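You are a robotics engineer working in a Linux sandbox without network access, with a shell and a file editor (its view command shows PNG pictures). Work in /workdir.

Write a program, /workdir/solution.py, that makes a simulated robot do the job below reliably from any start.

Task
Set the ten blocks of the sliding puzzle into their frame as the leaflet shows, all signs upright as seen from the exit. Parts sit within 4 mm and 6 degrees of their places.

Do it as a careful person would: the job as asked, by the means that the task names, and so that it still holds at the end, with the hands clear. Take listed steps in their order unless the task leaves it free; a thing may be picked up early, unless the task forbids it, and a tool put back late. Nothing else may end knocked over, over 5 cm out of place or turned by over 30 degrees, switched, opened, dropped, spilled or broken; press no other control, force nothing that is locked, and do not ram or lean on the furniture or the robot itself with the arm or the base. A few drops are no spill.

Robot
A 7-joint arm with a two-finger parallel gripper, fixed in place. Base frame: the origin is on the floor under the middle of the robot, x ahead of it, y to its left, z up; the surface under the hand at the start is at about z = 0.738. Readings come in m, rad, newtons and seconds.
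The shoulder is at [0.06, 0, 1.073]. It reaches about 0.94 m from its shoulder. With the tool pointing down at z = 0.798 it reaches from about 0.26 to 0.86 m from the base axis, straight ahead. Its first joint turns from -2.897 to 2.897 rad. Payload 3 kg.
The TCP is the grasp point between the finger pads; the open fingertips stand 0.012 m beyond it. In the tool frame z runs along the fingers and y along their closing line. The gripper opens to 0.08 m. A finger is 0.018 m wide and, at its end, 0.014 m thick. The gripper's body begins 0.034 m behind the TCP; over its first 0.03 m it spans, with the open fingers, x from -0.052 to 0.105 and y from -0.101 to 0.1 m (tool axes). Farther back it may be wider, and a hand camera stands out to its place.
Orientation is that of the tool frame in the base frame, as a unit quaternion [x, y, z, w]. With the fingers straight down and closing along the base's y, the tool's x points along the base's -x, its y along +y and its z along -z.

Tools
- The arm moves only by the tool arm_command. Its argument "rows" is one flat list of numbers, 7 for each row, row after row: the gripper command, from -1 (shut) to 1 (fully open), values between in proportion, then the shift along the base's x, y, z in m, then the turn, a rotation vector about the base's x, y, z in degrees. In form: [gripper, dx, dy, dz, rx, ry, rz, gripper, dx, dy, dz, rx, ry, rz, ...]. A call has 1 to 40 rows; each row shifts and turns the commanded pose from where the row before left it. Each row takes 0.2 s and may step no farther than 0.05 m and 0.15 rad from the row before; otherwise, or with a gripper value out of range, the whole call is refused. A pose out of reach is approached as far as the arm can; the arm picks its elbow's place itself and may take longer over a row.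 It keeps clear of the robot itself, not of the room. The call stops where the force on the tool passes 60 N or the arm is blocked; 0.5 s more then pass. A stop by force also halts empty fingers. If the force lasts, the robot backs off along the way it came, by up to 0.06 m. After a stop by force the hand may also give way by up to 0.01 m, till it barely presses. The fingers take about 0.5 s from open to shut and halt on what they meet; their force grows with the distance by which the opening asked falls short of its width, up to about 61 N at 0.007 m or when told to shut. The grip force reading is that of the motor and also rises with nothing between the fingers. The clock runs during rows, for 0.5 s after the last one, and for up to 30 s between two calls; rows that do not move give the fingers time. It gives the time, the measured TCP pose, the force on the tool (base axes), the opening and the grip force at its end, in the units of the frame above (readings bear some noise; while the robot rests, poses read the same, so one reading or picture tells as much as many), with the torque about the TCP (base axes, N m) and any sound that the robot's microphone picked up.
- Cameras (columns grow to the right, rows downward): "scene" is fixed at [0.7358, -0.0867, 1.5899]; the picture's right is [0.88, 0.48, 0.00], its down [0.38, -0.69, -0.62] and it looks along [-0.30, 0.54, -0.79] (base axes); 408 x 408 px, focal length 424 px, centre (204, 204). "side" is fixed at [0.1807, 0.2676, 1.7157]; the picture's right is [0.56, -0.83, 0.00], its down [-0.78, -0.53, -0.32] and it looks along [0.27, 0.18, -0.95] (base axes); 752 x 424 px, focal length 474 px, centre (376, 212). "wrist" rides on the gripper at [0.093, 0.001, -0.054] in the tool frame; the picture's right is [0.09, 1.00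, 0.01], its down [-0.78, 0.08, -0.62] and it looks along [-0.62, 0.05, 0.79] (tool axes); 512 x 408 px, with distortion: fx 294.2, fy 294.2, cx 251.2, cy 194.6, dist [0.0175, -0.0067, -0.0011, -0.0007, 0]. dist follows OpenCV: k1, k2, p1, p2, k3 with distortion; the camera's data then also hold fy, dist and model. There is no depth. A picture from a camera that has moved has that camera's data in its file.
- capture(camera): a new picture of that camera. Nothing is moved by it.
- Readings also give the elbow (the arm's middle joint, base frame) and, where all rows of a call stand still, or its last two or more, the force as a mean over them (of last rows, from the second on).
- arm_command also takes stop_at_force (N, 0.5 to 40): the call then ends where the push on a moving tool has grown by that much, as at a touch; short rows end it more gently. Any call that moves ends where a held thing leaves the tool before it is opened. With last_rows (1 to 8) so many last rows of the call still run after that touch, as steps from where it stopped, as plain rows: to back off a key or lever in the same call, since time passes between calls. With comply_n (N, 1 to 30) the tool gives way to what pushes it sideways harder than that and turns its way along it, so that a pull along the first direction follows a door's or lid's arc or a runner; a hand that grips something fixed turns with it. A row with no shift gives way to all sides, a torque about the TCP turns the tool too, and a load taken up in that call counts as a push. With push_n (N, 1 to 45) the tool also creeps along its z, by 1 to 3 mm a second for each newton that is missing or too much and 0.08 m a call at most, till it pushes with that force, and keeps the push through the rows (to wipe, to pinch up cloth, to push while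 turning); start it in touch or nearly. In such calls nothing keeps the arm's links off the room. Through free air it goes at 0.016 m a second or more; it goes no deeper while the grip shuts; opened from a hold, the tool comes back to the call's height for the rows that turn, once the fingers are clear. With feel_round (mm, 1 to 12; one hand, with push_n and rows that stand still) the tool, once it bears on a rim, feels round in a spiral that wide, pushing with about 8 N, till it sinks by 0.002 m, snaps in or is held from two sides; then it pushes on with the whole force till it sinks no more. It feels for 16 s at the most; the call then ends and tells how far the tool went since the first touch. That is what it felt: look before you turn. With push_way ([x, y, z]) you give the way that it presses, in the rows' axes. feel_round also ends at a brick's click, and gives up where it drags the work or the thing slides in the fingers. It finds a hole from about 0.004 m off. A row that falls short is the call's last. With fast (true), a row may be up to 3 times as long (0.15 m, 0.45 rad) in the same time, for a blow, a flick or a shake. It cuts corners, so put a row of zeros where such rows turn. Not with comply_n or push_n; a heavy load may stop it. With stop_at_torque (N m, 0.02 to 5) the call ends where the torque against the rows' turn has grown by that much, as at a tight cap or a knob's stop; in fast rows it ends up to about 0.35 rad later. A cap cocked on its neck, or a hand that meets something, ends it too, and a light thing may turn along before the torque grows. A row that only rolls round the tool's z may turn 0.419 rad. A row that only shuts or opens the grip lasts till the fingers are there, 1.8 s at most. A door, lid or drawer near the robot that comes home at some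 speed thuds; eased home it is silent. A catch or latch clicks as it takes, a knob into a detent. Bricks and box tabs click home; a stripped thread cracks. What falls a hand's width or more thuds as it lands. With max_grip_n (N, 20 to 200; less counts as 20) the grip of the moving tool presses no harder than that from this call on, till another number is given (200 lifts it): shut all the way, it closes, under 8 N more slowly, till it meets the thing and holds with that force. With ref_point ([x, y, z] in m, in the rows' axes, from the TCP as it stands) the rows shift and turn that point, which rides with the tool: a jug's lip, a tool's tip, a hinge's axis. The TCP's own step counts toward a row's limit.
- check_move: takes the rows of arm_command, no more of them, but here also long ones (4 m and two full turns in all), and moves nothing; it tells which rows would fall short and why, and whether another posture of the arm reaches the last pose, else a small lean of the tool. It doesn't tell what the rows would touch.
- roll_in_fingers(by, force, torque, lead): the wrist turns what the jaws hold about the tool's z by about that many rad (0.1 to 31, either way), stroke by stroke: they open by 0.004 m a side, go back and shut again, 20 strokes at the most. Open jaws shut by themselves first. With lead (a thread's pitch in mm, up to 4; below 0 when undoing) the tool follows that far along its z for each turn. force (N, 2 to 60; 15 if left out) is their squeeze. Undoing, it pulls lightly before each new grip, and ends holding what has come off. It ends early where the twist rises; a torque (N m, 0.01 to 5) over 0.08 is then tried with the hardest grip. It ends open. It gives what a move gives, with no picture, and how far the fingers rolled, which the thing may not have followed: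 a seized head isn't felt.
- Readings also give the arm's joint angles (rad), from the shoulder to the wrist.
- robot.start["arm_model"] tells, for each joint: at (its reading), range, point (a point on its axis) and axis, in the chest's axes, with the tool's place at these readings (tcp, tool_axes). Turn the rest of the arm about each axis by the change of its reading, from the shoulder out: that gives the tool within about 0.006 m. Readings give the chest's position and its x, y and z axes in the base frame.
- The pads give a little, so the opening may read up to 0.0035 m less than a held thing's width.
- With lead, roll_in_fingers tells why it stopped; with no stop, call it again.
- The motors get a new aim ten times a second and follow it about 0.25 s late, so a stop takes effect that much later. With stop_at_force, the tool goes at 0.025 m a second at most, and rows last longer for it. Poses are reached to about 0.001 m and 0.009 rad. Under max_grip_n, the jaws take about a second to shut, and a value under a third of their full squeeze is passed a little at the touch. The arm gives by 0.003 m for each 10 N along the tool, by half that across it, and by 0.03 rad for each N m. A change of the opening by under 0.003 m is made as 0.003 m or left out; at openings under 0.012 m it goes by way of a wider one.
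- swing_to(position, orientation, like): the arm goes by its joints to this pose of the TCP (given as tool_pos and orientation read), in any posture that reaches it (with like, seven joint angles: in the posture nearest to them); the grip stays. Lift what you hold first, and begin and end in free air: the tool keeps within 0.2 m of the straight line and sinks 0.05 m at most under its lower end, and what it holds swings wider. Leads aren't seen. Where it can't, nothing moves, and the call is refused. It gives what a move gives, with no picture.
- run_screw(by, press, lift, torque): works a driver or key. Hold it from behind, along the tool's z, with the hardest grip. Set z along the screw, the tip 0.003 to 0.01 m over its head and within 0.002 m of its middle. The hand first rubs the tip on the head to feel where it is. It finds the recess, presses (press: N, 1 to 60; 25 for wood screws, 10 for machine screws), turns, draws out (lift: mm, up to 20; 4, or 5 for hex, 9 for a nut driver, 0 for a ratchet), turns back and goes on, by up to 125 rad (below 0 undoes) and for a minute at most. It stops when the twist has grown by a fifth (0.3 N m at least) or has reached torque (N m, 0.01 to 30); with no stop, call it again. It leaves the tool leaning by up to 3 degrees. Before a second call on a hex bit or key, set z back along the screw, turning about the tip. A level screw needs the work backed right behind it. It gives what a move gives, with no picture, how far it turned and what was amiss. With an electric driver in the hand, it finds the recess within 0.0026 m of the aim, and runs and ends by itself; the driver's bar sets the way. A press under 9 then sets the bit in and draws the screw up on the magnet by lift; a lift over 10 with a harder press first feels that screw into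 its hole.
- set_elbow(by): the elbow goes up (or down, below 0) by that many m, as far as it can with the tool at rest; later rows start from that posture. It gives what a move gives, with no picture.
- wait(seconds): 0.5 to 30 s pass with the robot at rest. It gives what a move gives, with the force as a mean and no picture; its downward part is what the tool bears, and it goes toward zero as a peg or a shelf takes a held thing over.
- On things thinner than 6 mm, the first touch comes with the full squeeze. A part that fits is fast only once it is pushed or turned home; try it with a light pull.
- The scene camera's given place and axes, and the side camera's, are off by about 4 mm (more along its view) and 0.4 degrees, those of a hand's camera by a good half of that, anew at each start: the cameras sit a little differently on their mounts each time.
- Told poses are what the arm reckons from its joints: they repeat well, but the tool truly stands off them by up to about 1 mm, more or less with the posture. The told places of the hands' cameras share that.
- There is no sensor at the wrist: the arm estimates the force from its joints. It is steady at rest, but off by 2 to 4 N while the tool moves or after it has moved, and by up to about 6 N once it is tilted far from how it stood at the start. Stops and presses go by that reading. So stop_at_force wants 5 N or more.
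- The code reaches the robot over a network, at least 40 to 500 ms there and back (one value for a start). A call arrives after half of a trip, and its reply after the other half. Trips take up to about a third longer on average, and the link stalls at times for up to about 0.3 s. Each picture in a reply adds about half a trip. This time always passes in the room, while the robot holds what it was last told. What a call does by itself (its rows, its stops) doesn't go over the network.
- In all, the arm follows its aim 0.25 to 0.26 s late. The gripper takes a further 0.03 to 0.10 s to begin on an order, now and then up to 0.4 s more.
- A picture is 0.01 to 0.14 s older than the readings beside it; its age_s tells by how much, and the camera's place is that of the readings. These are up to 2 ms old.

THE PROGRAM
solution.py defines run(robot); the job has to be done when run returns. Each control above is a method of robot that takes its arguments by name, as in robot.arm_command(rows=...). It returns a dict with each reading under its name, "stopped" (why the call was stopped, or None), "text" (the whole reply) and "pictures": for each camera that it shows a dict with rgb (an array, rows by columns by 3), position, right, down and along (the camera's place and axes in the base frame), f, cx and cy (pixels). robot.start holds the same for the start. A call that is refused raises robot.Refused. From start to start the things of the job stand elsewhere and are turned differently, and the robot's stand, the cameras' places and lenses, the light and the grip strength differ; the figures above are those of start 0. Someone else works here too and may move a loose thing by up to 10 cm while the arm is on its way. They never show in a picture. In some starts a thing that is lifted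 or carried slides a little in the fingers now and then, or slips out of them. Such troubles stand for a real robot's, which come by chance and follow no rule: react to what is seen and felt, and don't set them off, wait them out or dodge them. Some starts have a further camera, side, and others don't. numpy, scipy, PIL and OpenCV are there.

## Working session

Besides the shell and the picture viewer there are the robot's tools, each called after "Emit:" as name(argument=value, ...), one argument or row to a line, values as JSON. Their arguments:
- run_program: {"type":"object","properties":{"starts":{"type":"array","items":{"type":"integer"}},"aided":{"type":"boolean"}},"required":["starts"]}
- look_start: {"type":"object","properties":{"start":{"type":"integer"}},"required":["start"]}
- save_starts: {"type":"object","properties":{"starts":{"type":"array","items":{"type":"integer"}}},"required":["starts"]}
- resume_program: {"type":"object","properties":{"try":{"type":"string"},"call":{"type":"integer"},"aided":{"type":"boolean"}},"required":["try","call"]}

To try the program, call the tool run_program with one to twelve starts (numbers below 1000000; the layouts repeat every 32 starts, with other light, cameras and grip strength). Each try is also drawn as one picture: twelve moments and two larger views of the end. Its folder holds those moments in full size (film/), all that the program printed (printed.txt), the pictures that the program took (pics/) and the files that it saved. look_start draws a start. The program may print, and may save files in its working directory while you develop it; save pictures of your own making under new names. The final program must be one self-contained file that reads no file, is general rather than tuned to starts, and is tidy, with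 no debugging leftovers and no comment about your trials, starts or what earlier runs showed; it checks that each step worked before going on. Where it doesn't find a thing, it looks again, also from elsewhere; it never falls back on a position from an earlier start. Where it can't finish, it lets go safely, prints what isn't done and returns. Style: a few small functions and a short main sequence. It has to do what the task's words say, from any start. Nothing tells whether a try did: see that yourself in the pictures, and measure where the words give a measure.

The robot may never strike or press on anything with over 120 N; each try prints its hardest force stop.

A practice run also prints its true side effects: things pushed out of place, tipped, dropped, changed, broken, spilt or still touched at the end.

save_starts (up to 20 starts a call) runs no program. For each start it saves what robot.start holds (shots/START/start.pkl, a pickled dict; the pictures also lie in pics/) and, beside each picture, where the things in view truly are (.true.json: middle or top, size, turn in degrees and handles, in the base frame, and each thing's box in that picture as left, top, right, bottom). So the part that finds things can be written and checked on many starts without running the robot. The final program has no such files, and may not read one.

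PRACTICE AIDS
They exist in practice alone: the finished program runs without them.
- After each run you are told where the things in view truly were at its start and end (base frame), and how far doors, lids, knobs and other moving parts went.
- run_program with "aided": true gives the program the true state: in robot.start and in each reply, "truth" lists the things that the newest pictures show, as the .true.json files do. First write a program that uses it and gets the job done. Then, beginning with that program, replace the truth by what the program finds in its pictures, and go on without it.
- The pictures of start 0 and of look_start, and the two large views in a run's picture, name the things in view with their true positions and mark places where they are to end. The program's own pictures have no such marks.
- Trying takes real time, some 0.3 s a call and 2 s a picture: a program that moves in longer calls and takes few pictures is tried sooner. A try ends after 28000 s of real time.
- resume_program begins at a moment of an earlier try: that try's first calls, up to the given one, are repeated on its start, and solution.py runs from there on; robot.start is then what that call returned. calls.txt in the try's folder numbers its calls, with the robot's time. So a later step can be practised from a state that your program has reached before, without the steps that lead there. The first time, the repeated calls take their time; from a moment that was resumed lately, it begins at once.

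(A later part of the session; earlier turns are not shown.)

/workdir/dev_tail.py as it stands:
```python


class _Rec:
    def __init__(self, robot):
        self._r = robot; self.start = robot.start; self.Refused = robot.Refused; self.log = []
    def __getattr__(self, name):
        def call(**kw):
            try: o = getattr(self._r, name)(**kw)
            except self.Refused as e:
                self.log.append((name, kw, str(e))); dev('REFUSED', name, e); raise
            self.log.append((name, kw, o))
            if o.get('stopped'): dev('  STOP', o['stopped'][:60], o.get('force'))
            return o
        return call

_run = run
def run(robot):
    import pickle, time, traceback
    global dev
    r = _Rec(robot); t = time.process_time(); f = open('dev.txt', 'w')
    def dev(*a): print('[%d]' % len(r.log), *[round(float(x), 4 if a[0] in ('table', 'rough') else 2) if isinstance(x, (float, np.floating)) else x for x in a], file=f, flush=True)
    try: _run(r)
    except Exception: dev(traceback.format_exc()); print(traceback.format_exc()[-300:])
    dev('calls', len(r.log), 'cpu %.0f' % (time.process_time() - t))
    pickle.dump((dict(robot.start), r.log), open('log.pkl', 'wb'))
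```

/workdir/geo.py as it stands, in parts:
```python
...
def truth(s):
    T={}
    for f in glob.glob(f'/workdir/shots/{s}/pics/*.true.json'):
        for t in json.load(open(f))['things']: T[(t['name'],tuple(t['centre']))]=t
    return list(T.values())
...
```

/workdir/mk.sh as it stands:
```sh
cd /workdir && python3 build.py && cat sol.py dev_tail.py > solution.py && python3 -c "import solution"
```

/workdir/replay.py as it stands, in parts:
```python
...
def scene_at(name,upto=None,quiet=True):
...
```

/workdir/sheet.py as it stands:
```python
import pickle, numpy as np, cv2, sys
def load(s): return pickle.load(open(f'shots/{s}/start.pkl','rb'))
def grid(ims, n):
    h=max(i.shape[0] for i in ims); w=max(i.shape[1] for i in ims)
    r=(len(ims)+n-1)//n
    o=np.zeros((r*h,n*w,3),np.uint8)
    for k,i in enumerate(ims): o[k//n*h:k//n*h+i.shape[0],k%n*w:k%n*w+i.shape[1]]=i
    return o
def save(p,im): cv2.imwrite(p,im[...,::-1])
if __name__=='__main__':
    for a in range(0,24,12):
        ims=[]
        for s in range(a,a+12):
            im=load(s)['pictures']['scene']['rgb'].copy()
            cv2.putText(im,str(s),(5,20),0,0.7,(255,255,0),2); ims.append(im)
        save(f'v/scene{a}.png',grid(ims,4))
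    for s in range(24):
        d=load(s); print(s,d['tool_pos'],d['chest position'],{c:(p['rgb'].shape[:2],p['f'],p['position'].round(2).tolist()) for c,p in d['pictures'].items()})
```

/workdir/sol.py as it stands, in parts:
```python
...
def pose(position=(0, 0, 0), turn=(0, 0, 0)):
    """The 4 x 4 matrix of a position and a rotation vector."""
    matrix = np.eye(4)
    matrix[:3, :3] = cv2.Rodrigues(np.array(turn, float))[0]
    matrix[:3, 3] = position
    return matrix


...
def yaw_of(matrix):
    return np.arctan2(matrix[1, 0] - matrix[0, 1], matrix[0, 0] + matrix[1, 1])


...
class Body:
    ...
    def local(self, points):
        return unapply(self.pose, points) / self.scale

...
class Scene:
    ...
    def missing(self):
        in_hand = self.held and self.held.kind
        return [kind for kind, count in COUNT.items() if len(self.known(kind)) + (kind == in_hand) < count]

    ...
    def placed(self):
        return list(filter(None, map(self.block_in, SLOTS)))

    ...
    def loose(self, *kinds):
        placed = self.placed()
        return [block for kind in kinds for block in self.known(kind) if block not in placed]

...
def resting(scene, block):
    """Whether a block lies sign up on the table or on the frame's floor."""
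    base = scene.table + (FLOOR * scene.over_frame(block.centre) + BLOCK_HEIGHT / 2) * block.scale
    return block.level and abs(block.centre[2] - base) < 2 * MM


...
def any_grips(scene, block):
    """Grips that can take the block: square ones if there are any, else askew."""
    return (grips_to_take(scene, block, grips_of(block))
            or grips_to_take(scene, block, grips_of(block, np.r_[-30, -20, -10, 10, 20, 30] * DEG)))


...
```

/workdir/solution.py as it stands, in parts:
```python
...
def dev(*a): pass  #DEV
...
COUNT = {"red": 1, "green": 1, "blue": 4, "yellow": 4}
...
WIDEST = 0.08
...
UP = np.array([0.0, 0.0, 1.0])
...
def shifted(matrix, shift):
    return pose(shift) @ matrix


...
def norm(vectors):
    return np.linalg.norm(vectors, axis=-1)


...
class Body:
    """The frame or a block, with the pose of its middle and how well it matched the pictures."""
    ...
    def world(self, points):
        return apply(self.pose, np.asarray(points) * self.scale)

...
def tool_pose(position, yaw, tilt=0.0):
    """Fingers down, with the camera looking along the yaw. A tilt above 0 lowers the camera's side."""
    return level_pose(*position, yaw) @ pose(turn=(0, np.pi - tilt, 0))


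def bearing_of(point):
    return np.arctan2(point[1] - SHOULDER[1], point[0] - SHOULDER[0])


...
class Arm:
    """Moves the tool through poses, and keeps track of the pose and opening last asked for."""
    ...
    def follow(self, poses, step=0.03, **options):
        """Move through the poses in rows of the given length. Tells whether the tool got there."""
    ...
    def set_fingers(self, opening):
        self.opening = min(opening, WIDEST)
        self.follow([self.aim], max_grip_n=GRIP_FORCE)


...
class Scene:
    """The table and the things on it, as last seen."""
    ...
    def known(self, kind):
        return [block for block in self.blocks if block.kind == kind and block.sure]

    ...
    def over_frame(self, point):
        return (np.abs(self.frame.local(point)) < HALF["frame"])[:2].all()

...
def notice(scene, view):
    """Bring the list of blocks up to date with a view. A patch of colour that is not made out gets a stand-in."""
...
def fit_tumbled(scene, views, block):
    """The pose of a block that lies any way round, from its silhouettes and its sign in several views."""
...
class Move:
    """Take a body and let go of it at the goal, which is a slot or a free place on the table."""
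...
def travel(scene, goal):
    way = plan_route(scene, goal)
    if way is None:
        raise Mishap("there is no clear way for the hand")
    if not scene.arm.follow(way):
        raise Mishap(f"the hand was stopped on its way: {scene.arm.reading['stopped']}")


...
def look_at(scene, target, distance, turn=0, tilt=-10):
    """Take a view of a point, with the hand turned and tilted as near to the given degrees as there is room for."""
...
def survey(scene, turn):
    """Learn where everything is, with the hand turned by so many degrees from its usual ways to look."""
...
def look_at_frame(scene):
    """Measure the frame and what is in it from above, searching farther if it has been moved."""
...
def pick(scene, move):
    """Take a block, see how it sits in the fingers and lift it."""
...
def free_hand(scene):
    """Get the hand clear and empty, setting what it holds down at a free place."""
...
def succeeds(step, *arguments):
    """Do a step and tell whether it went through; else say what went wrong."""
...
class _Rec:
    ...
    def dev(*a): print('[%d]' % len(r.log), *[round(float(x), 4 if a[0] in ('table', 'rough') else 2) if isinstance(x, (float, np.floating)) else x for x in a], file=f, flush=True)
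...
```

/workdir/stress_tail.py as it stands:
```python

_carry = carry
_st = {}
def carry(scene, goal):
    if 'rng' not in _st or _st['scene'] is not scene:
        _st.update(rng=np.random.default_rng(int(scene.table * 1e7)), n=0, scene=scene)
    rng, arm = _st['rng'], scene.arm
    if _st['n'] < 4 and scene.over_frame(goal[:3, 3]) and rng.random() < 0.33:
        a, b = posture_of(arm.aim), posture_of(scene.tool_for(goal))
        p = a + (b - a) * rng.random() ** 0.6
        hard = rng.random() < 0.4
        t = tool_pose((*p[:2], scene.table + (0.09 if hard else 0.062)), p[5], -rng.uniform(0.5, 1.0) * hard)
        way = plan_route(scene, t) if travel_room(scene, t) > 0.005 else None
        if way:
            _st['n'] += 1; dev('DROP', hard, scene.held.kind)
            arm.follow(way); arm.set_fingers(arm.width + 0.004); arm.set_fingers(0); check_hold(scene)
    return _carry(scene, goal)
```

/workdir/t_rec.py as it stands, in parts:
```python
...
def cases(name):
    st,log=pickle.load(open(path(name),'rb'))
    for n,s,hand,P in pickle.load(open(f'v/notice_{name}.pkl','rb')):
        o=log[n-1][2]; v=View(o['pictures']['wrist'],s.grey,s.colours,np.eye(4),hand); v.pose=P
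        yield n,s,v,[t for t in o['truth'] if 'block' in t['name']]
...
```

```bash
cd /workdir && cat replay.py show.py chk.py tr.py ed.py build.py && ls runs | tail -30
```

```text
import pickle,sys,glob,numpy as np
class End(BaseException): pass
def path(name): return sorted(glob.glob(f'/workdir/runs/{name}/log.pkl' if '_' in str(name) else f'/workdir/runs/*_start{name}/log.pkl'))[-1]
class Replay:
    """Feeds logged replies back; check_move is answered from the log where it lines up."""
    class Refused(Exception): pass
    def __init__(self,name,upto=None):
        self.start,self.all=pickle.load(open(path(name),'rb')); self.log=[]; self.upto=upto or len(self.all)
    def __getattr__(self,name):
        def call(**kw):
            while True:
                if len(self.log)>=self.upto: raise End
                n,k,o=self.all[len(self.log)]
                if n==name: break
                if name=='check_move': return {}
                if n!='check_move': print('replay diverged at',len(self.log),n,name); raise End
                self.log.append((n,k,o))
            self.log.append((n,k,o))
            if isinstance(o,str): raise self.Refused(o)
            return o
        return call
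def scene_at(name,upto=None,quiet=True):
    import sol,io,contextlib
    S=[]; init=sol.Scene.__init__
    def hook(self,arm): init(self,arm); S.append(self)
    sol.Scene.__init__=hook; r=Replay(name,upto); sol.dev=lambda *a: print('[%d]'%len(r.log),*[round(float(x),3) if isinstance(x,(float,np.floating)) else x for x in a])
    try:
        with contextlib.redirect_stdout(io.StringIO() if quiet else sys.stdout): sol.run(r)
    except End: pass
    sol.Scene.__init__=init
    return S[0],r
if __name__=='__main__': scene_at(sys.argv[1],int(sys.argv[2]) if len(sys.argv)>2 else None,False)
"""show.py RUN call call ... : the wrist picture of each call with the scene as known just after it."""
import sys
from replay import *
from sheet import grid,save
import sol,draw,cv2
name=sys.argv[1]; want=[int(a) for a in sys.argv[2:]]; ims=[]; k=1.5 if len(want)<=4 else 1
last={}; view=sol.Scene.view
def hook(self):
    v=view(self); last['v']=(len(self.arm.robot.log),v,self); return v
sol.Scene.view=hook
def flush():
    if 'v' in last:
        n,v,s=last.pop('v')
        if n in want:
            im=cv2.resize(draw.canvas(v,120),None,fx=k,fy=k,interpolation=cv2.INTER_CUBIC)
            if s.frame:
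                for b in s.frame.solids()[1:]: draw.box(im,v,b,(0,255,255),k)
            for b in s.blocks: draw.box(im,v,b.box,(0,255,0) if b.sure else (255,0,255),k)
            if s.held: draw.box(im,v,s.carried(s.tool_seen).box,(255,255,0),k)
            for d in s.dish+s.glasses: draw.drum(im,v,d,(255,128,0),k)
            cv2.putText(im,str(n),(5,20),0,0.7,(255,255,0),2); ims.append(im)
ga=Replay.__getattr__
def g(self,n):
    f=ga(self,n)
    def c(**kw): flush(); return f(**kw)
    return c
Replay.__getattr__=g
scene_at(name,max(want)); flush(); save('v/a.png',grid(ims,2 if len(ims)<=4 else 3))
"""chk.py RUNPREFIX: per start, the end truth against the slots, with the notable log lines."""
import sys,glob,pickle,re,numpy as np
SL=[("red",0,1.5),("green",0,0),("blue",-1.5,1.5),("blue",1.5,1.5),("blue",-1.5,-.5),("blue",1.5,-.5),("yellow",-.5,-1),("yellow",.5,-1),("yellow",-1.5,-2),("yellow",1.5,-2)]
def judge(T):
    f=[t for t in T if 'frame' in t['name']]
    if not f: return 'no frame'
    f=f[0]; sc=f['size'][1]/.170; a=np.radians(f['yaw']); R=np.array([[np.cos(a),-np.sin(a)],[np.sin(a),np.cos(a)]]); D=[];Y=[]
    for k,x,y in SL:
        c=np.r_[f['centre'][:2]+R@[x,y]*.029*sc,f['centre'][2]+.011*sc]
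        B=[t for t in T if k in t['name']]
        if not B: D.append(99);Y.append(99);continue
        b=min(B,key=lambda t:np.linalg.norm(t['centre']-c)); D.append(np.linalg.norm(b['centre']-c)*1e3); Y.append(max(abs((b['yaw']-f['yaw']+180)%360-180),b['tilt']))
    return ('OK ' if max(D)<4 and max(Y)<6 else 'FAIL ')+'%.1fmm %.0fdeg'%(max(D),max(Y))
if __name__=='__main__':
  for d in sorted(glob.glob(f'runs/{sys.argv[1]}*'),key=lambda d:(d[:8],int(re.findall(r'start(\d+)',d)[0]))):
    try: st,log=pickle.load(open(d+'/log.pkl','rb'))
    except Exception as e: print(d,'no log'); continue
    O=[o for n,k,o in log if isinstance(o,dict)]; T=[o['truth'] for o in O if o.get('truth')]
    L=open(d+'/dev.txt').read().splitlines()
    print(d[5:],judge(T[-1]) if T else '-',L[-1].split('] ')[-1],'t %.0f'%max(o.get('time_s',0) for o in O),'aside',sum('ASIDE' in l for l in L))
    seen=False; ev=[]
    for l in L:
        if 'table' in l: seen=True
        if re.search('DROP|MISHAP|PUSH|examine|search|REFUSED|Error|RELOOK',l) or (seen and 'STOP' in l): ev.append(re.sub(r'stopped in row \d+: |MISHAP |the | block| \[[-\d. ,]+\]$|on tool changed.*|; .*| out of fingers','',l.replace('the ',''))[:70])
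    if ev: print('    ',' '.join(ev)[:900])
"""tr.py RUN from to: changes of the truth between captures."""
import sys,pickle,numpy as np
from replay import path
st,log=pickle.load(open(path(sys.argv[1]),'rb'))
a,b=(int(sys.argv[2]),int(sys.argv[3])) if len(sys.argv)>3 else (0,999)
seen=set()
for i,(n,k,o) in enumerate([(0,0,st)]+log):
    if isinstance(o,dict) and o.get('truth') and (n=='capture' or i==0):
        new=[(t['name'].split()[1],*[round(x*1000) for x in t['centre']],t.get('yaw'),t.get('tilt')) for t in o['truth'] if 'block' in t['name'] or 'frame' in t['name']]
        new=[t for t in new if t not in seen]; seen|=set(new)
        if new and a<=i<=b: print(i,*[' '.join(map(str,t))+';' for t in new])
import re
def sub(f,a,b):
    f='/workdir/src/'+f; s=open(f).read(); assert s.count(a)==1,(f,s.count(a),a); open(f,'w').write(s.replace(a,b))
def redef(f,name,new):
    """Replace a top-level function (with its decorators kept) by new text."""
    f='/workdir/src/'+f; s=open(f).read()
    a=re.search(r'^def %s\('%name,s,re.M).start(); m=re.search(r'\n\n\n(?=\S)',s[a:]); b=a+m.start() if m else len(s.rstrip('\n'))
    open(f,'w').write(s[:a]+new.strip('\n')+s[b:] if new.strip() else s[:a]+s[b+3:])
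import glob,pickle,textwrap
g=pickle.load(open('/workdir/glyphs.pkl','rb'))
t='# The signs: stroke width and the strokes\' points, in mm from the middle of the block\'s top.\nSIGNS = {\n'
for k in ('red','green','blue','yellow'):
    w,S=g[k]; parts=[' '.join(f'{x+0:.1f},{y+0:.1f}'.replace('-0.0','0.0') for x,y in s) for s in S]
    head=f'    "{k}": ({w:.2f}, '; lines=['']
    for i,p in enumerate(parts):
        p+='' if i==len(parts)-1 else ' | '
        if len(head)+len(lines[-1])+len(p)>115: lines.append('')
        lines[-1]+=p
    t+=head+('\n'+' '*len(head)).join(f'"{l}"' for l in lines)+'),\n'
t+='}'
src=''.join(open(f).read() for f in sorted(glob.glob('/workdir/src/[a-y]_*.py'))).replace('#SIGNS#',t)
open('/workdir/sol.py','w').write(src.rstrip()+'\n')
014_start10
014_start11
014_start12
014_start14
014_start16
014_start2
014_start3
014_start4
014_start5
014_start6
014_start7
014_start9
015_start15
015_start16
015_start17
015_start18
015_start19
015_start2
015_start20
015_start21
015_start22
015_start23
015_start4
015_start48
016_start16
016_start33
016_start34
016_start37
016_start39
016_start43
```

```bash
cd /workdir && sed -n 195,228p src/b_vision.py; grep -v "^\[[0-9]*\]   " runs/016_start34/dev.txt | head -60
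```

```text
    rows = np.arange(len(profiles))[:, None]
    inner = profiles[rows, rough[:, None] - np.arange(3, 7)].mean(1)
    outer = unit(profiles[rows, rough[:, None] + np.arange(3, 7)].mean(1))
    # Across the background's colour, the shadows on it have no say in where the edge is.
    across = unit(inner - (inner * outer).sum(-1, keepdims=True) * outer)
    slope = -ndimage.gaussian_filter1d((profiles * across[:, None]).sum(-1), 1.0, axis=1, order=1)
    near = rough[:, None] + np.arange(-4, 5)
    shares = np.maximum(slope[rows, near], 0) ** 3 + 1e-15
    return (shares * offsets[near]).sum(1) / shares.sum(1), steps[rows[:, 0], rough]


def edge_marks(view, body, boxes, reach):
    """Look for the body's outline within a distance of where it is expected."""
    points, pixels, normals = edge_stations(view, body, boxes)
    reach = float(np.clip(reach / view.pixel_size(body.centre), 2, 24))
    offsets = np.arange(-int(2 * reach) - 8, int(2 * reach) + 9) / 2
    lines = pixels[:, None] + offsets[:, None] * normals[:, None]
    aside = normals[:, None, ::-1] * (1, -1)
    profiles = np.mean([sample(view.rgb, np.clip(lines + k * aside, 0, view.size - 1)) for k in range(-2, 3)], 0)
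    found, strength = edge_offsets(profiles, offsets, view.colours[body.kind], reach)
    return Marks(view, points, pixels + found[:, None] * normals, normals, np.clip((strength - 0.04) / 0.08, 0, 1))


@functools.cache
def sign_image(kind):
    """The sign's ink, ten pixels to the millimetre, the first index along y."""
    width, strokes = SIGNS[kind]
    image = np.zeros((2404, 2404), np.uint8)
    for stroke in strokes.split("|"):
        points = np.array([point.split(",") for point in stroke.split()], float)
        cv2.polylines(image, [np.rint(points * 40 + 1201.5).astype(np.int32)], False, 255, round(width * 40))
    image = cv2.resize(np.float32(image) / 255, (601, 601), interpolation=cv2.INTER_AREA)
    return -image if kind == "yellow" else image

[25] rough 0.7286 1.0572 0.8986
[43] sightings [14, 6, 3, 3, 3, 3, 4, 6, 7, 5, 3]
[48] sightings [14, 6, 3, 3, 4, 3, 4, 6, 7, 5, 3]
[48] ('red', 0, 1.5) direct cost 0.3 tilt 0 depth 16 [ 0.612 -0.001  0.742]
[56] DROP False red
[59] MISHAP the red block slipped out of the fingers
[64] examine red [ 0.637 -0.039  0.742]
[67] ('red', 0, 1.5) direct cost 0.3 tilt 0 depth 16 [ 0.623 -0.023  0.742]
[82] ('green', 0, 0) direct cost 0.4 tilt 0 depth 16 [ 0.816 -0.087  0.742]
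[97] ('blue', -1.5, 1.5) direct cost 0.5 tilt 0 depth 11 [ 0.535 -0.392  0.742]
[112] ('blue', 1.5, 1.5) direct cost 0.6 tilt 0 depth 11 [0.802 0.024 0.742]
[127] ('blue', -1.5, -0.5) ASIDE blue cost 4.6 tilt -16 depth 16 [ 0.786 -0.333  0.742]
[143] ('blue', -1.5, -0.5) direct cost 1.1 tilt 0 depth 11 [ 0.746 -0.044  0.742]
[151] DROP False blue
[154] MISHAP the blue block slipped out of the fingers
[159] examine blue [ 0.715 -0.076  0.742]
[171] MISHAP the hand can't bring a blue block to its place
[175] MISHAP the hand can't bring a blue block to its place
[179] MISHAP the hand can't bring a blue block to its place
[183] MISHAP the hand can't bring a blue block to its place
[187] MISHAP the hand can't bring a blue block to its place
[191] MISHAP the hand can't bring a blue block to its place
[195] MISHAP the hand can't bring a blue block to its place
[199] MISHAP the hand can't bring a blue block to its place
[203] MISHAP the hand can't bring a blue block to its place
[207] MISHAP the hand can't bring a blue block to its place
[211] MISHAP the hand can't bring a blue block to its place
[215] MISHAP the hand can't bring a blue block to its place
[219] MISHAP the hand can't bring a blue block to its place
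[223] MISHAP the hand can't bring a blue block to its place
[227] MISHAP the hand can't bring a blue block to its place
[231] MISHAP the hand can't bring a blue block to its place
[235] MISHAP the hand can't bring a blue block to its place
[239] MISHAP the hand can't bring a blue block to its place
[243] MISHAP the hand can't bring a blue block to its place
[244] calls 244 cpu 72
```

```bash
cd /workdir && cp solution.py stress016.py && cat > t_s.py <<'EOF'
"""Replay a stress run with the stress tail and pickle the scene."""
import sys, types, pickle, numpy as np
import sol
exec(open('stress_tail.py').read(), sol.__dict__)
from replay import *
EOF
cat > t_34.py <<'EOF'
from t_s import *
s,r=scene_at('016_start34',174)
for b in s.blocks: print(b.kind,b.sure,(b.centre*1000).round(1),np.degrees(np.arccos(b.pose[2,2])).round(1),np.degrees(sol.yaw_of(b.pose)).round(1),sol.resting(s,b),b in s.placed(),round(b.sign_match,2),round(b.outline_match,2))
print(s.frame.centre,s.table,s.missing())
for b in s.loose('blue'): print(len(sol.any_grips(s,b)), s.frame.local(b.centre))
EOF
python3 t_34.py; python3 tr.py 016_start34 140 180
```

```text
blue True [ 831.5 -228.2  742. ] 0.0 -18.8 True False 0.85 1.0
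yellow True [ 551.5 -310.8  742. ] 0.0 6.7 True False 0.97 1.0
yellow True [ 509.1 -196.2  742. ] 0.0 -85.2 True False 0.96 1.0
yellow True [ 488.  -139.1  742. ] 0.0 71.3 True False 0.97 1.0
yellow True [651.8 132.  742. ] 0.0 -174.2 True False 0.97 1.0
red True [ 720.3 -187.1  752.6] 0.0 -108.7 True True 0.0 1.0
green True [ 677.3 -172.6  752.6] 0.0 -108.4 True True 0.96 1.0
blue True [ 735.2 -144.   752.6] 0.0 -108.7 True True 0.95 1.0
blue True [ 706.7 -234.9  752.6] 0.0 -108.5 True True 0.93 1.0
blue True [740.5 -65.9 741.9] 179.3 -153.6 False False 0.0 0.9
[ 0.67690475 -0.1753221   0.74094101] 0.7313713976217211 []
13 [0.00112308 0.15367026 0.001     ]
172 [-0.1165424   0.02419756  0.00091007]
143 blue 746 -45 742 150.0 0;
159 blue 740 -66 742 45.0 180;
```

```bash
cd /workdir && cat > t_34.py <<'EOF'
from t_s import *
import sys
s,r=scene_at(sys.argv[1],int(sys.argv[2]))
for b in s.blocks: print(b.kind,b.sure,(b.centre*1000).round(1),np.degrees(np.arccos(b.pose[2,2])).round(1),np.degrees(sol.yaw_of(b.pose)).round(1),sol.resting(s,b),b in s.placed(),round(b.sign_match,2),round(b.outline_match,2))
print(s.frame.centre,s.table,s.missing())
for b in s.loose(*sol.COUNT): print(b.kind,len(sol.any_grips(s,b)), sorted({round(g.width*1000) for g in sol.any_grips(s,b)}), (s.frame.local(b.centre)*1000).round())
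s.arm.robot=None
pickle.dump(s,open(f'v/scene_{sys.argv[1]}_{sys.argv[2]}.pkl','wb'))
EOF
python3 t_34.py 016_start34 174 | tail -7 & python3 t_34.py 016_start16 320; wait; grep -v "^\[[0-9]*\]   " runs/016_start16/dev.txt | head -50;  python3 tr.py 016_start16 260 320
```

```text
[ 0.67690475 -0.1753221   0.74094101] 0.7313713976217211 []
blue 13 [61] [  1. 154.   1.]
blue 172 [30, 61] [-117.   24.    1.]
yellow 87 [30] [158. -72.   1.]
yellow 73 [30] [  69. -143.    1.]
yellow 111 [30] [  24. -179.    1.]
yellow 33 [30] [-267. -114.    1.]
blue True [402.9 615.7 754.6] 0.0 86.4 True False 0.88 0.96
blue True [364.9 432.2 754.6] 0.0 -0.9 True False 0.92 1.0
yellow True [407.4 777.1 754.6] 0.0 -125.5 True False 0.9 1.0
yellow True [582.7 613.2 754.6] 0.0 142.4 True False 0.86 1.0
yellow True [612.7 367.8 754.6] 0.0 -7.5 True False 0.94 1.0
red True [681.6 531.3 764.5] 0.0 -42.9 True True 0.0 1.0
green True [653.6 498.9 764.5] 0.0 -42.9 True True 0.97 1.0
blue True [503.  546.9 754.6] 0.0 179.8 True False 0.92 1.0
blue True [593.7 482.8 773.6] 104.4 -102.6 False False 0.0 0.61
yellow True [309.  595.2 754.6] 0.0 -89.8 True False 0.93 1.0
[0.65347333 0.49952248 0.75363695] 0.7447297907734637 []
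blue 173 [28, 57] [-266.  -84.    1.]
blue 150 [28, 57] [-169. -247.    1.]
blue 110 [28, 57] [-144.  -67.    1.]
blue 113 [20, 57] [-33. -53.  20.]
yellow 9 [28] [-373.   39.    1.]
yellow 19 [28] [-130.   36.    1.]
yellow 60 [28] [  59. -126.    1.]
yellow 65 [28] [-322. -164.    1.]
[25] rough 0.7486 0.9772 0.9261
[43] sightings [12, 3, 4, 5, 6, 5, 5, 2, 6, 4, 6]
[48] sightings [11, 3, 4, 5, 6, 5, 5, 2, 6, 4, 7]
[48] ('red', 0, 1.5) ASIDE blue cost 3.6 tilt 0 depth 15 [0.578 0.542 0.755]
[63] ('red', 0, 1.5) ASIDE frame cost 0.0 tilt 0 depth 6 [0.693 0.498 0.754]
[77] ('red', 0, 1.5) direct cost 0.9 tilt -16 depth 15 [0.319 0.575 0.755]
[92] ('green', 0, 0) direct cost 0.3 tilt -8 depth 15 [0.538 0.253 0.755]
[100] DROP False green
[103] MISHAP the green block slipped out of the fingers
[108] examine green [0.564 0.398 0.755]
[120] ('green', 0, 0) ASIDE green cost 11.3 tilt 26 depth 10 [0.539 0.394 0.755]
[135] examine green [0.537 0.315 0.755]
[147] ('green', 0, 0) ASIDE green cost 16.1 tilt 25 depth 6 [0.536 0.315 0.759]
[158] MISHAP the green block slipped out of the fingers
[163] examine green [0.512 0.45  0.755]
[175] ('green', 0, 0) ASIDE blue cost 3.6 tilt 0 depth 15 [0.458 0.446 0.755]
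[190] ('green', 0, 0) ASIDE green cost 14.0 tilt 22 depth 6 [0.518 0.467 0.755]
[205] examine green [0.516 0.394 0.755]
[217] ('green', 0, 0) ASIDE green cost 11.7 tilt 24 depth 15 [0.517 0.393 0.758]
[232] ('green', 0, 0) direct cost 0.3 tilt -8 depth 15 [0.523 0.309 0.755]
[247] ('blue', -1.5, 1.5) direct cost 6.1 tilt -16 depth 6 [0.459 0.538 0.755]
[256] MISHAP the blue block slipped out of the fingers
[260] ('blue', -1.5, 1.5) direct cost 6.1 tilt -16 depth 6 [0.429 0.356 0.755]
[268] DROP True blue
[271] MISHAP the blue block slipped out of the fingers
[275] examine blue [0.572 0.494 0.765]
[290] search ['blue']
[290] examine blue [0.613 0.478 0.765]
[302] ('blue', -1.5, 1.5) ASIDE yellow cost 3.6 tilt 0 depth 15 [0.388 0.569 0.755]
[317] MISHAP the hand can't bring a blue block to its place
[321] MISHAP the hand can't bring a blue block to its place
[325] MISHAP the hand can't bring a blue block to its place
[329] MISHAP the hand can't bring a blue block to its place
[333] MISHAP the hand can't bring a blue block to its place
[337] MISHAP the hand can't bring a blue block to its place
[341] MISHAP the hand can't bring a blue block to its place
[345] MISHAP the hand can't bring a blue block to its place
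[349] MISHAP the hand can't bring a blue block to its place
[353] MISHAP the hand can't bring a blue block to its place
[357] MISHAP the hand can't bring a blue block to its place
[361] MISHAP the hand can't bring a blue block to its place
[365] MISHAP the hand can't bring a blue block to its place
[369] MISHAP the hand can't bring a blue block to its place
[373] MISHAP the hand can't bring a blue block to its place
[377] MISHAP the hand can't bring a blue block to its place
[381] MISHAP the hand can't bring a blue block to its place
[382] calls 382 cpu 96
260 blue 503 546 754 180.0 0;
266 blue 429 355 754 168.0 0;
275 blue 594 484 768 -113.0 9;
312 yellow 310 595 798 -90.0 0;
317 yellow 309 595 754 -90.0 0;
```

```bash
cd /workdir && sed 's/^from replay import \*/from t_s import */' show.py > show_s.py && python3 show_s.py 016_start16 278 281 284 287 293 296 299 302 >/dev/null; python3 tr.py 016_start37 130 330; grep -v "^\[[0-9]*\]   [a-oq-z]" runs/016_start37/dev.txt | cut -c1-200 | sed -n 8,60p
```

```text
142 green 447 545 755 -46.0 0; blue 511 536 759 -45.0 27;
156 blue 513 540 759 -45.0 23;
172 green 451 543 790 -45.0 0;
187 blue 411 562 790 -45.0 0;
192 green 452 543 755 -45.0 0; blue 410 563 755 -45.0 0;
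198 blue 584 614 745 102.0 0;
202 blue 470 503 789 -45.0 1;
207 green 450 545 755 -45.0 0; blue 471 503 755 -45.0 0; blue 513 541 759 -45.0 23;
213 yellow 553 370 745 -143.0 0;
217 yellow 421 534 790 -45.0 0;
222 yellow 420 532 755 -47.0 0;
228 yellow 323 578 745 61.0 0;
232 yellow 440 513 788 -45.0 1;
237 yellow 419 532 755 -46.0 0; yellow 441 514 755 -46.0 0;
253 yellow 338 500 745 20.0 0;
265 yellow 509 270 745 -117.0 0;
269 yellow 380 534 790 -44.0 0;
274 blue 410 565 755 -45.0 0; yellow 381 535 755 -45.0 0; yellow 420 532 755 -45.0 0;
284 yellow 306 472 790 20.0 0;
289 yellow 305 473 745 20.0 0;
299 yellow 440 474 790 -45.0 0;
304 blue 471 504 755 -45.0 0; yellow 440 474 755 -46.0 0;
[78]   placed [[0.1, 0.2], [-0.1, 0.7]] []
[78] ('blue', -1.5, 1.5) direct cost 0.6 tilt 0 depth 10 [0.612 0.436 0.745]
[86] DROP True blue
[89] MISHAP the blue block slipped out of the fingers
[93] ('blue', -1.5, 1.5) direct cost 0.6 tilt 0 depth 10 [0.381 0.29  0.745]
[101] DROP False blue
[102]   STOP stopped in row 4: the held thing left the tool; the commande [-0.6, -0.6, 0.5]
[104] MISHAP the blue block slipped out of the fingers
[112] search ['blue']
[112] ('blue', -1.5, 1.5) direct cost 0.6 tilt 0 depth 10 [0.542 0.494 0.745]
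[127]   placed [[0.3, 1.1], [0.3, 1.5], [-0.6, 0.5]] []
[127] ('blue', 1.5, 1.5) direct cost 0.6 tilt 0 depth 10 [0.4   0.378 0.745]
[135] DROP True blue
[138] MISHAP the blue block slipped out of the fingers
[142] LOOK
[145] examine blue [0.51  0.537 0.755]
[148] PUSH ('blue', 1.5, 1.5)
[156]   placed [[0.3, 0.6], [-4.0, -0.7], [-1.1, 0.5]] ['blue']
[156] LOOK
[159] examine blue [0.513 0.541 0.755]
[162] ('green', 0, 0) direct cost 0.3 tilt 0 depth 15 [0.447 0.545 0.755]
[177]   placed [[0.2, 0.5], [0.4, 1.0], [-0.6, -0.1], [0.7, 0.6]] []
[177] ('blue', -1.5, -0.5) direct cost 1.2 tilt 0 depth 10 [0.176 0.68  0.745]
[192]   placed [[0.2, 0.5], [1.0, 1.5], [-0.6, -0.1], [0.7, 0.6], [-0.8, 0.5]] []
[192] ('blue', 1.5, -0.5) direct cost 2.3 tilt -24 depth 10 [0.584 0.613 0.745]
[207]   placed [[0.2, 0.5], [1.0, 1.5], [-0.6, -0.1], [0.7, 0.6], [-0.8, 0.5], [0.9, 0.7]] []
[207] ('yellow', -0.5, -1) direct cost 5.9 tilt 0 depth 6 [0.552 0.37  0.745]
[222]   placed [[0.2, 0.5], [-1.1, 0.9], [-0.6, -0.1], [0.7, 0.6], [-0.6, -0.2], [0.5, 0.8], [0.5, -1.2]] []
[222] ('yellow', 0.5, -1) direct cost 5.9 tilt 0 depth 6 [0.323 0.578 0.745]
[237]   placed [[-0.4, 0.4], [-1.7, 0.9], [-0.6, -0.1], [0.7, 0.6], [-1.0, -0.2], [-0.1, 0.9], [-0.6, -1.2], [-0.1, 1.2]] []
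[237] ('yellow', -1.5, -2) direct cost 0.6 tilt 0 depth 10 [0.291 0.467 0.745]
[245] DROP False yellow
[248] MISHAP the yellow block slipped out of the fingers
[253] examine blue [0.512 0.543 0.755]
[259] search ['yellow']
[259] ('yellow', -1.5, -2) direct cost 0.6 tilt 0 depth 10 [0.509 0.27  0.745]
[274]   placed [[0.4, 1.5], [-1.1, 1.4], [-1.0, 0.6], [0.7, 1.7], [-1.2, 1.0], [0.7, 1.3], [0.3, -1.2], [0.5, 1.6], [-0.4, 1.4]] []
[274] ('yellow', 1.5, -2) ASIDE yellow cost 3.9 tilt 0 depth 15 [0.339 0.5   0.745]
[289]   placed [[0.4, 1.5], [-1.1, 1.4], [-1.0, 0.6], [0.7, 1.7], [-1.2, 1.0], [0.7, 1.3], [0.3, -1.2], [0.5, 1.6], [-0.6, 1.1]] []
[289] ('yellow', 1.5, -2) direct cost 0.6 tilt 0 depth 10 [0.305 0.472 0.745]
[300]   STOP stopped in row 22: the force on the tool changed by as much  [-3.5, -1.8, 1.7]
[304]   placed [[0.4, 1.5], [-0.5, 1.0], [-1.0, 0.6], [0.7, 1.7], [-1.2, 1.0], [0.4, 1.0], [1.1, -1.2], [0.7, 1.1], [0.2, 1.5], [-0.6, 0.6]] []
[307] examine blue [0.512 0.542 0.755]
[311] calls 311 cpu 66
```

View /workdir/v/a.png

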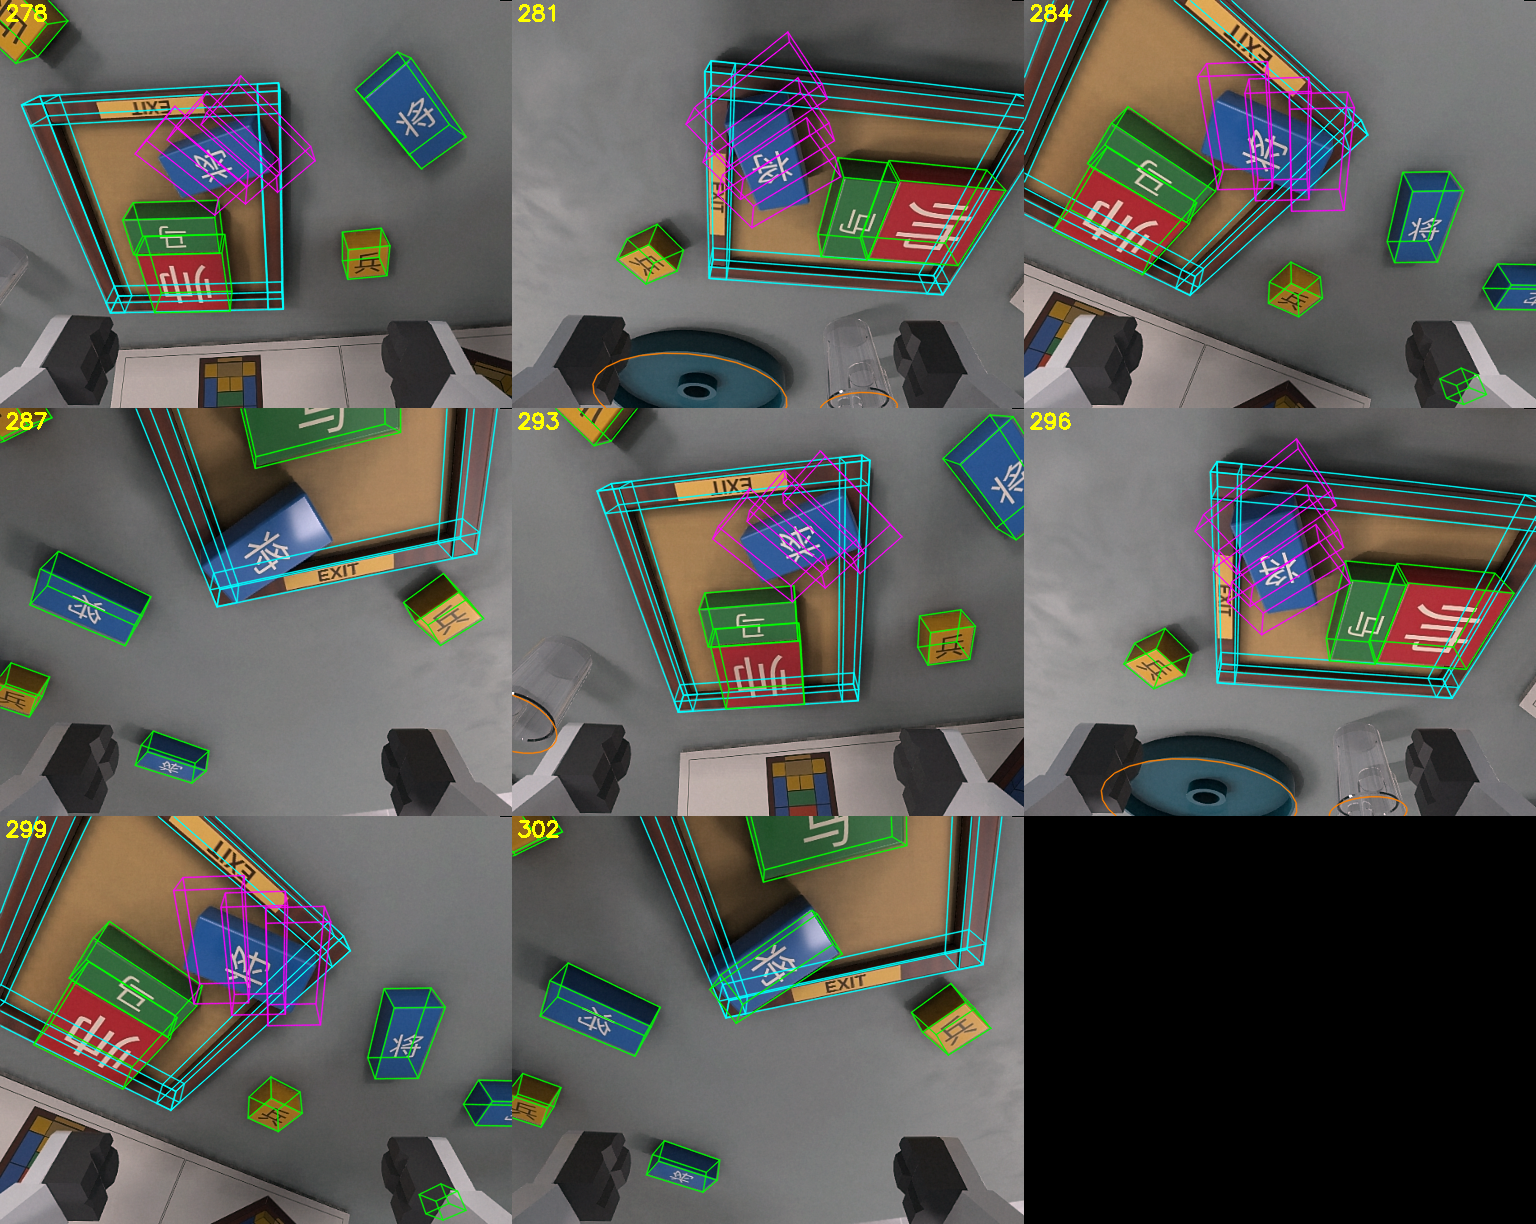

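```bash
cd /workdir && cat > collect_tail.py <<'EOF'

def _run(robot):
    """Drop blocks on and round the frame and keep the views of them, with the truth."""
    import pickle
    arm = Arm(robot); scene = Scene(arm); survey(scene, 0)
    rng = np.random.default_rng(int(scene.table * 1e7)); cases = []
    first = int(rng.integers(0, 7))
    try:
        while len(scene.placed()) < first:
            if not succeeds(next_step, scene): free_hand(scene); look_at_frame(scene)
    except Mishap: pass
    for k in range(7):
        try:
            free_hand(scene); look_at_frame(scene)
            options = [b for b in scene.loose(*COUNT) if resting(scene, b) and not scene.over_frame(b.centre)]
            if not options: break
            block = options[rng.integers(len(options))]; grips = any_grips(scene, block)
            if not grips: continue
            pick(scene, Move(block, grips[0], block.pose, 0))
            at = scene.frame.world((rng.uniform(-.085, .085), rng.uniform(-.10, .04), 0)); hard = rng.random() < 0.4
            t = tool_pose((*at[:2], scene.table + (0.085 if hard else 0.066)), bearing_of(at) + rng.uniform(-1, 1), -rng.uniform(0.3, 0.9) * hard)
            travel(scene, t); arm.set_fingers(arm.width + 0.006); scene.held = None
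            arm.follow([shifted(arm.aim, UP * 0.03)]); arm.set_fingers(WIDEST)
            before = copy.copy(scene); before.arm = copy.copy(arm); before.arm.robot = None; before.arm.reading = {k: v for k, v in arm.reading.items() if k != 'pictures'}
            before = copy.deepcopy(before)
            wide = look_at(scene, at, 0.25, 0, -24)
            T = [t for t in robot.log[-1][2]['truth'] if block.kind in t['name'] and all(norm(b.centre - t['centre']) > 0.012 for b in scene.known(block.kind))]
            T = min(T, key=lambda t: norm(t['centre'] - at)); c = np.r_[np.array(T['centre'][:2]) + rng.normal(0, 0.007, 2), scene.table + 0.015]
            views = [look_at(scene, c, 0.19, 0, -24)] + [look_at(scene, c, 0.17, turn, 5) for turn in (-80, 45, 170)]
            small = copy.deepcopy([wide] + views)
            for v in small: v.rgb = v.rgb.astype(np.float16); v.bright = None
            cases.append((before, block.kind, c, small, T, robot.log[-1][2]['truth']))
            dev('case', block.kind, T['tilt'], round((T['centre'][2] - scene.table) * 1000))
            notice(scene, views[0])
            if not any(norm(b.centre - T['centre']) < 0.01 for b in scene.known(block.kind)):
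                scene.blocks = [b for b in scene.blocks if b.sure]
                scene.blocks += filter(None, [fit_tumbled(scene, views, Body(block.kind, pose(T['centre']), scene.frame.scale))])
        except (Mishap, ValueError) as e: dev('MISHAP', e)
    pickle.dump([(b.__dict__ | {'arm': b.arm.__dict__, 'frame': b.frame.__dict__, 'blocks': [x.__dict__ for x in b.blocks]}, k, c, [v.__dict__ for v in V], T, A) for b, k, c, V, T, A in cases], open('cases.pkl', 'wb'))
    robot.log.clear()
EOF
sh mk.sh && cat collect_tail.py >> solution.py && df -h /workdir | tail -1 && du -sh runs
```

```text
/dev/vda        252G  4.5G   77G   6% /
2.7G	runs
```

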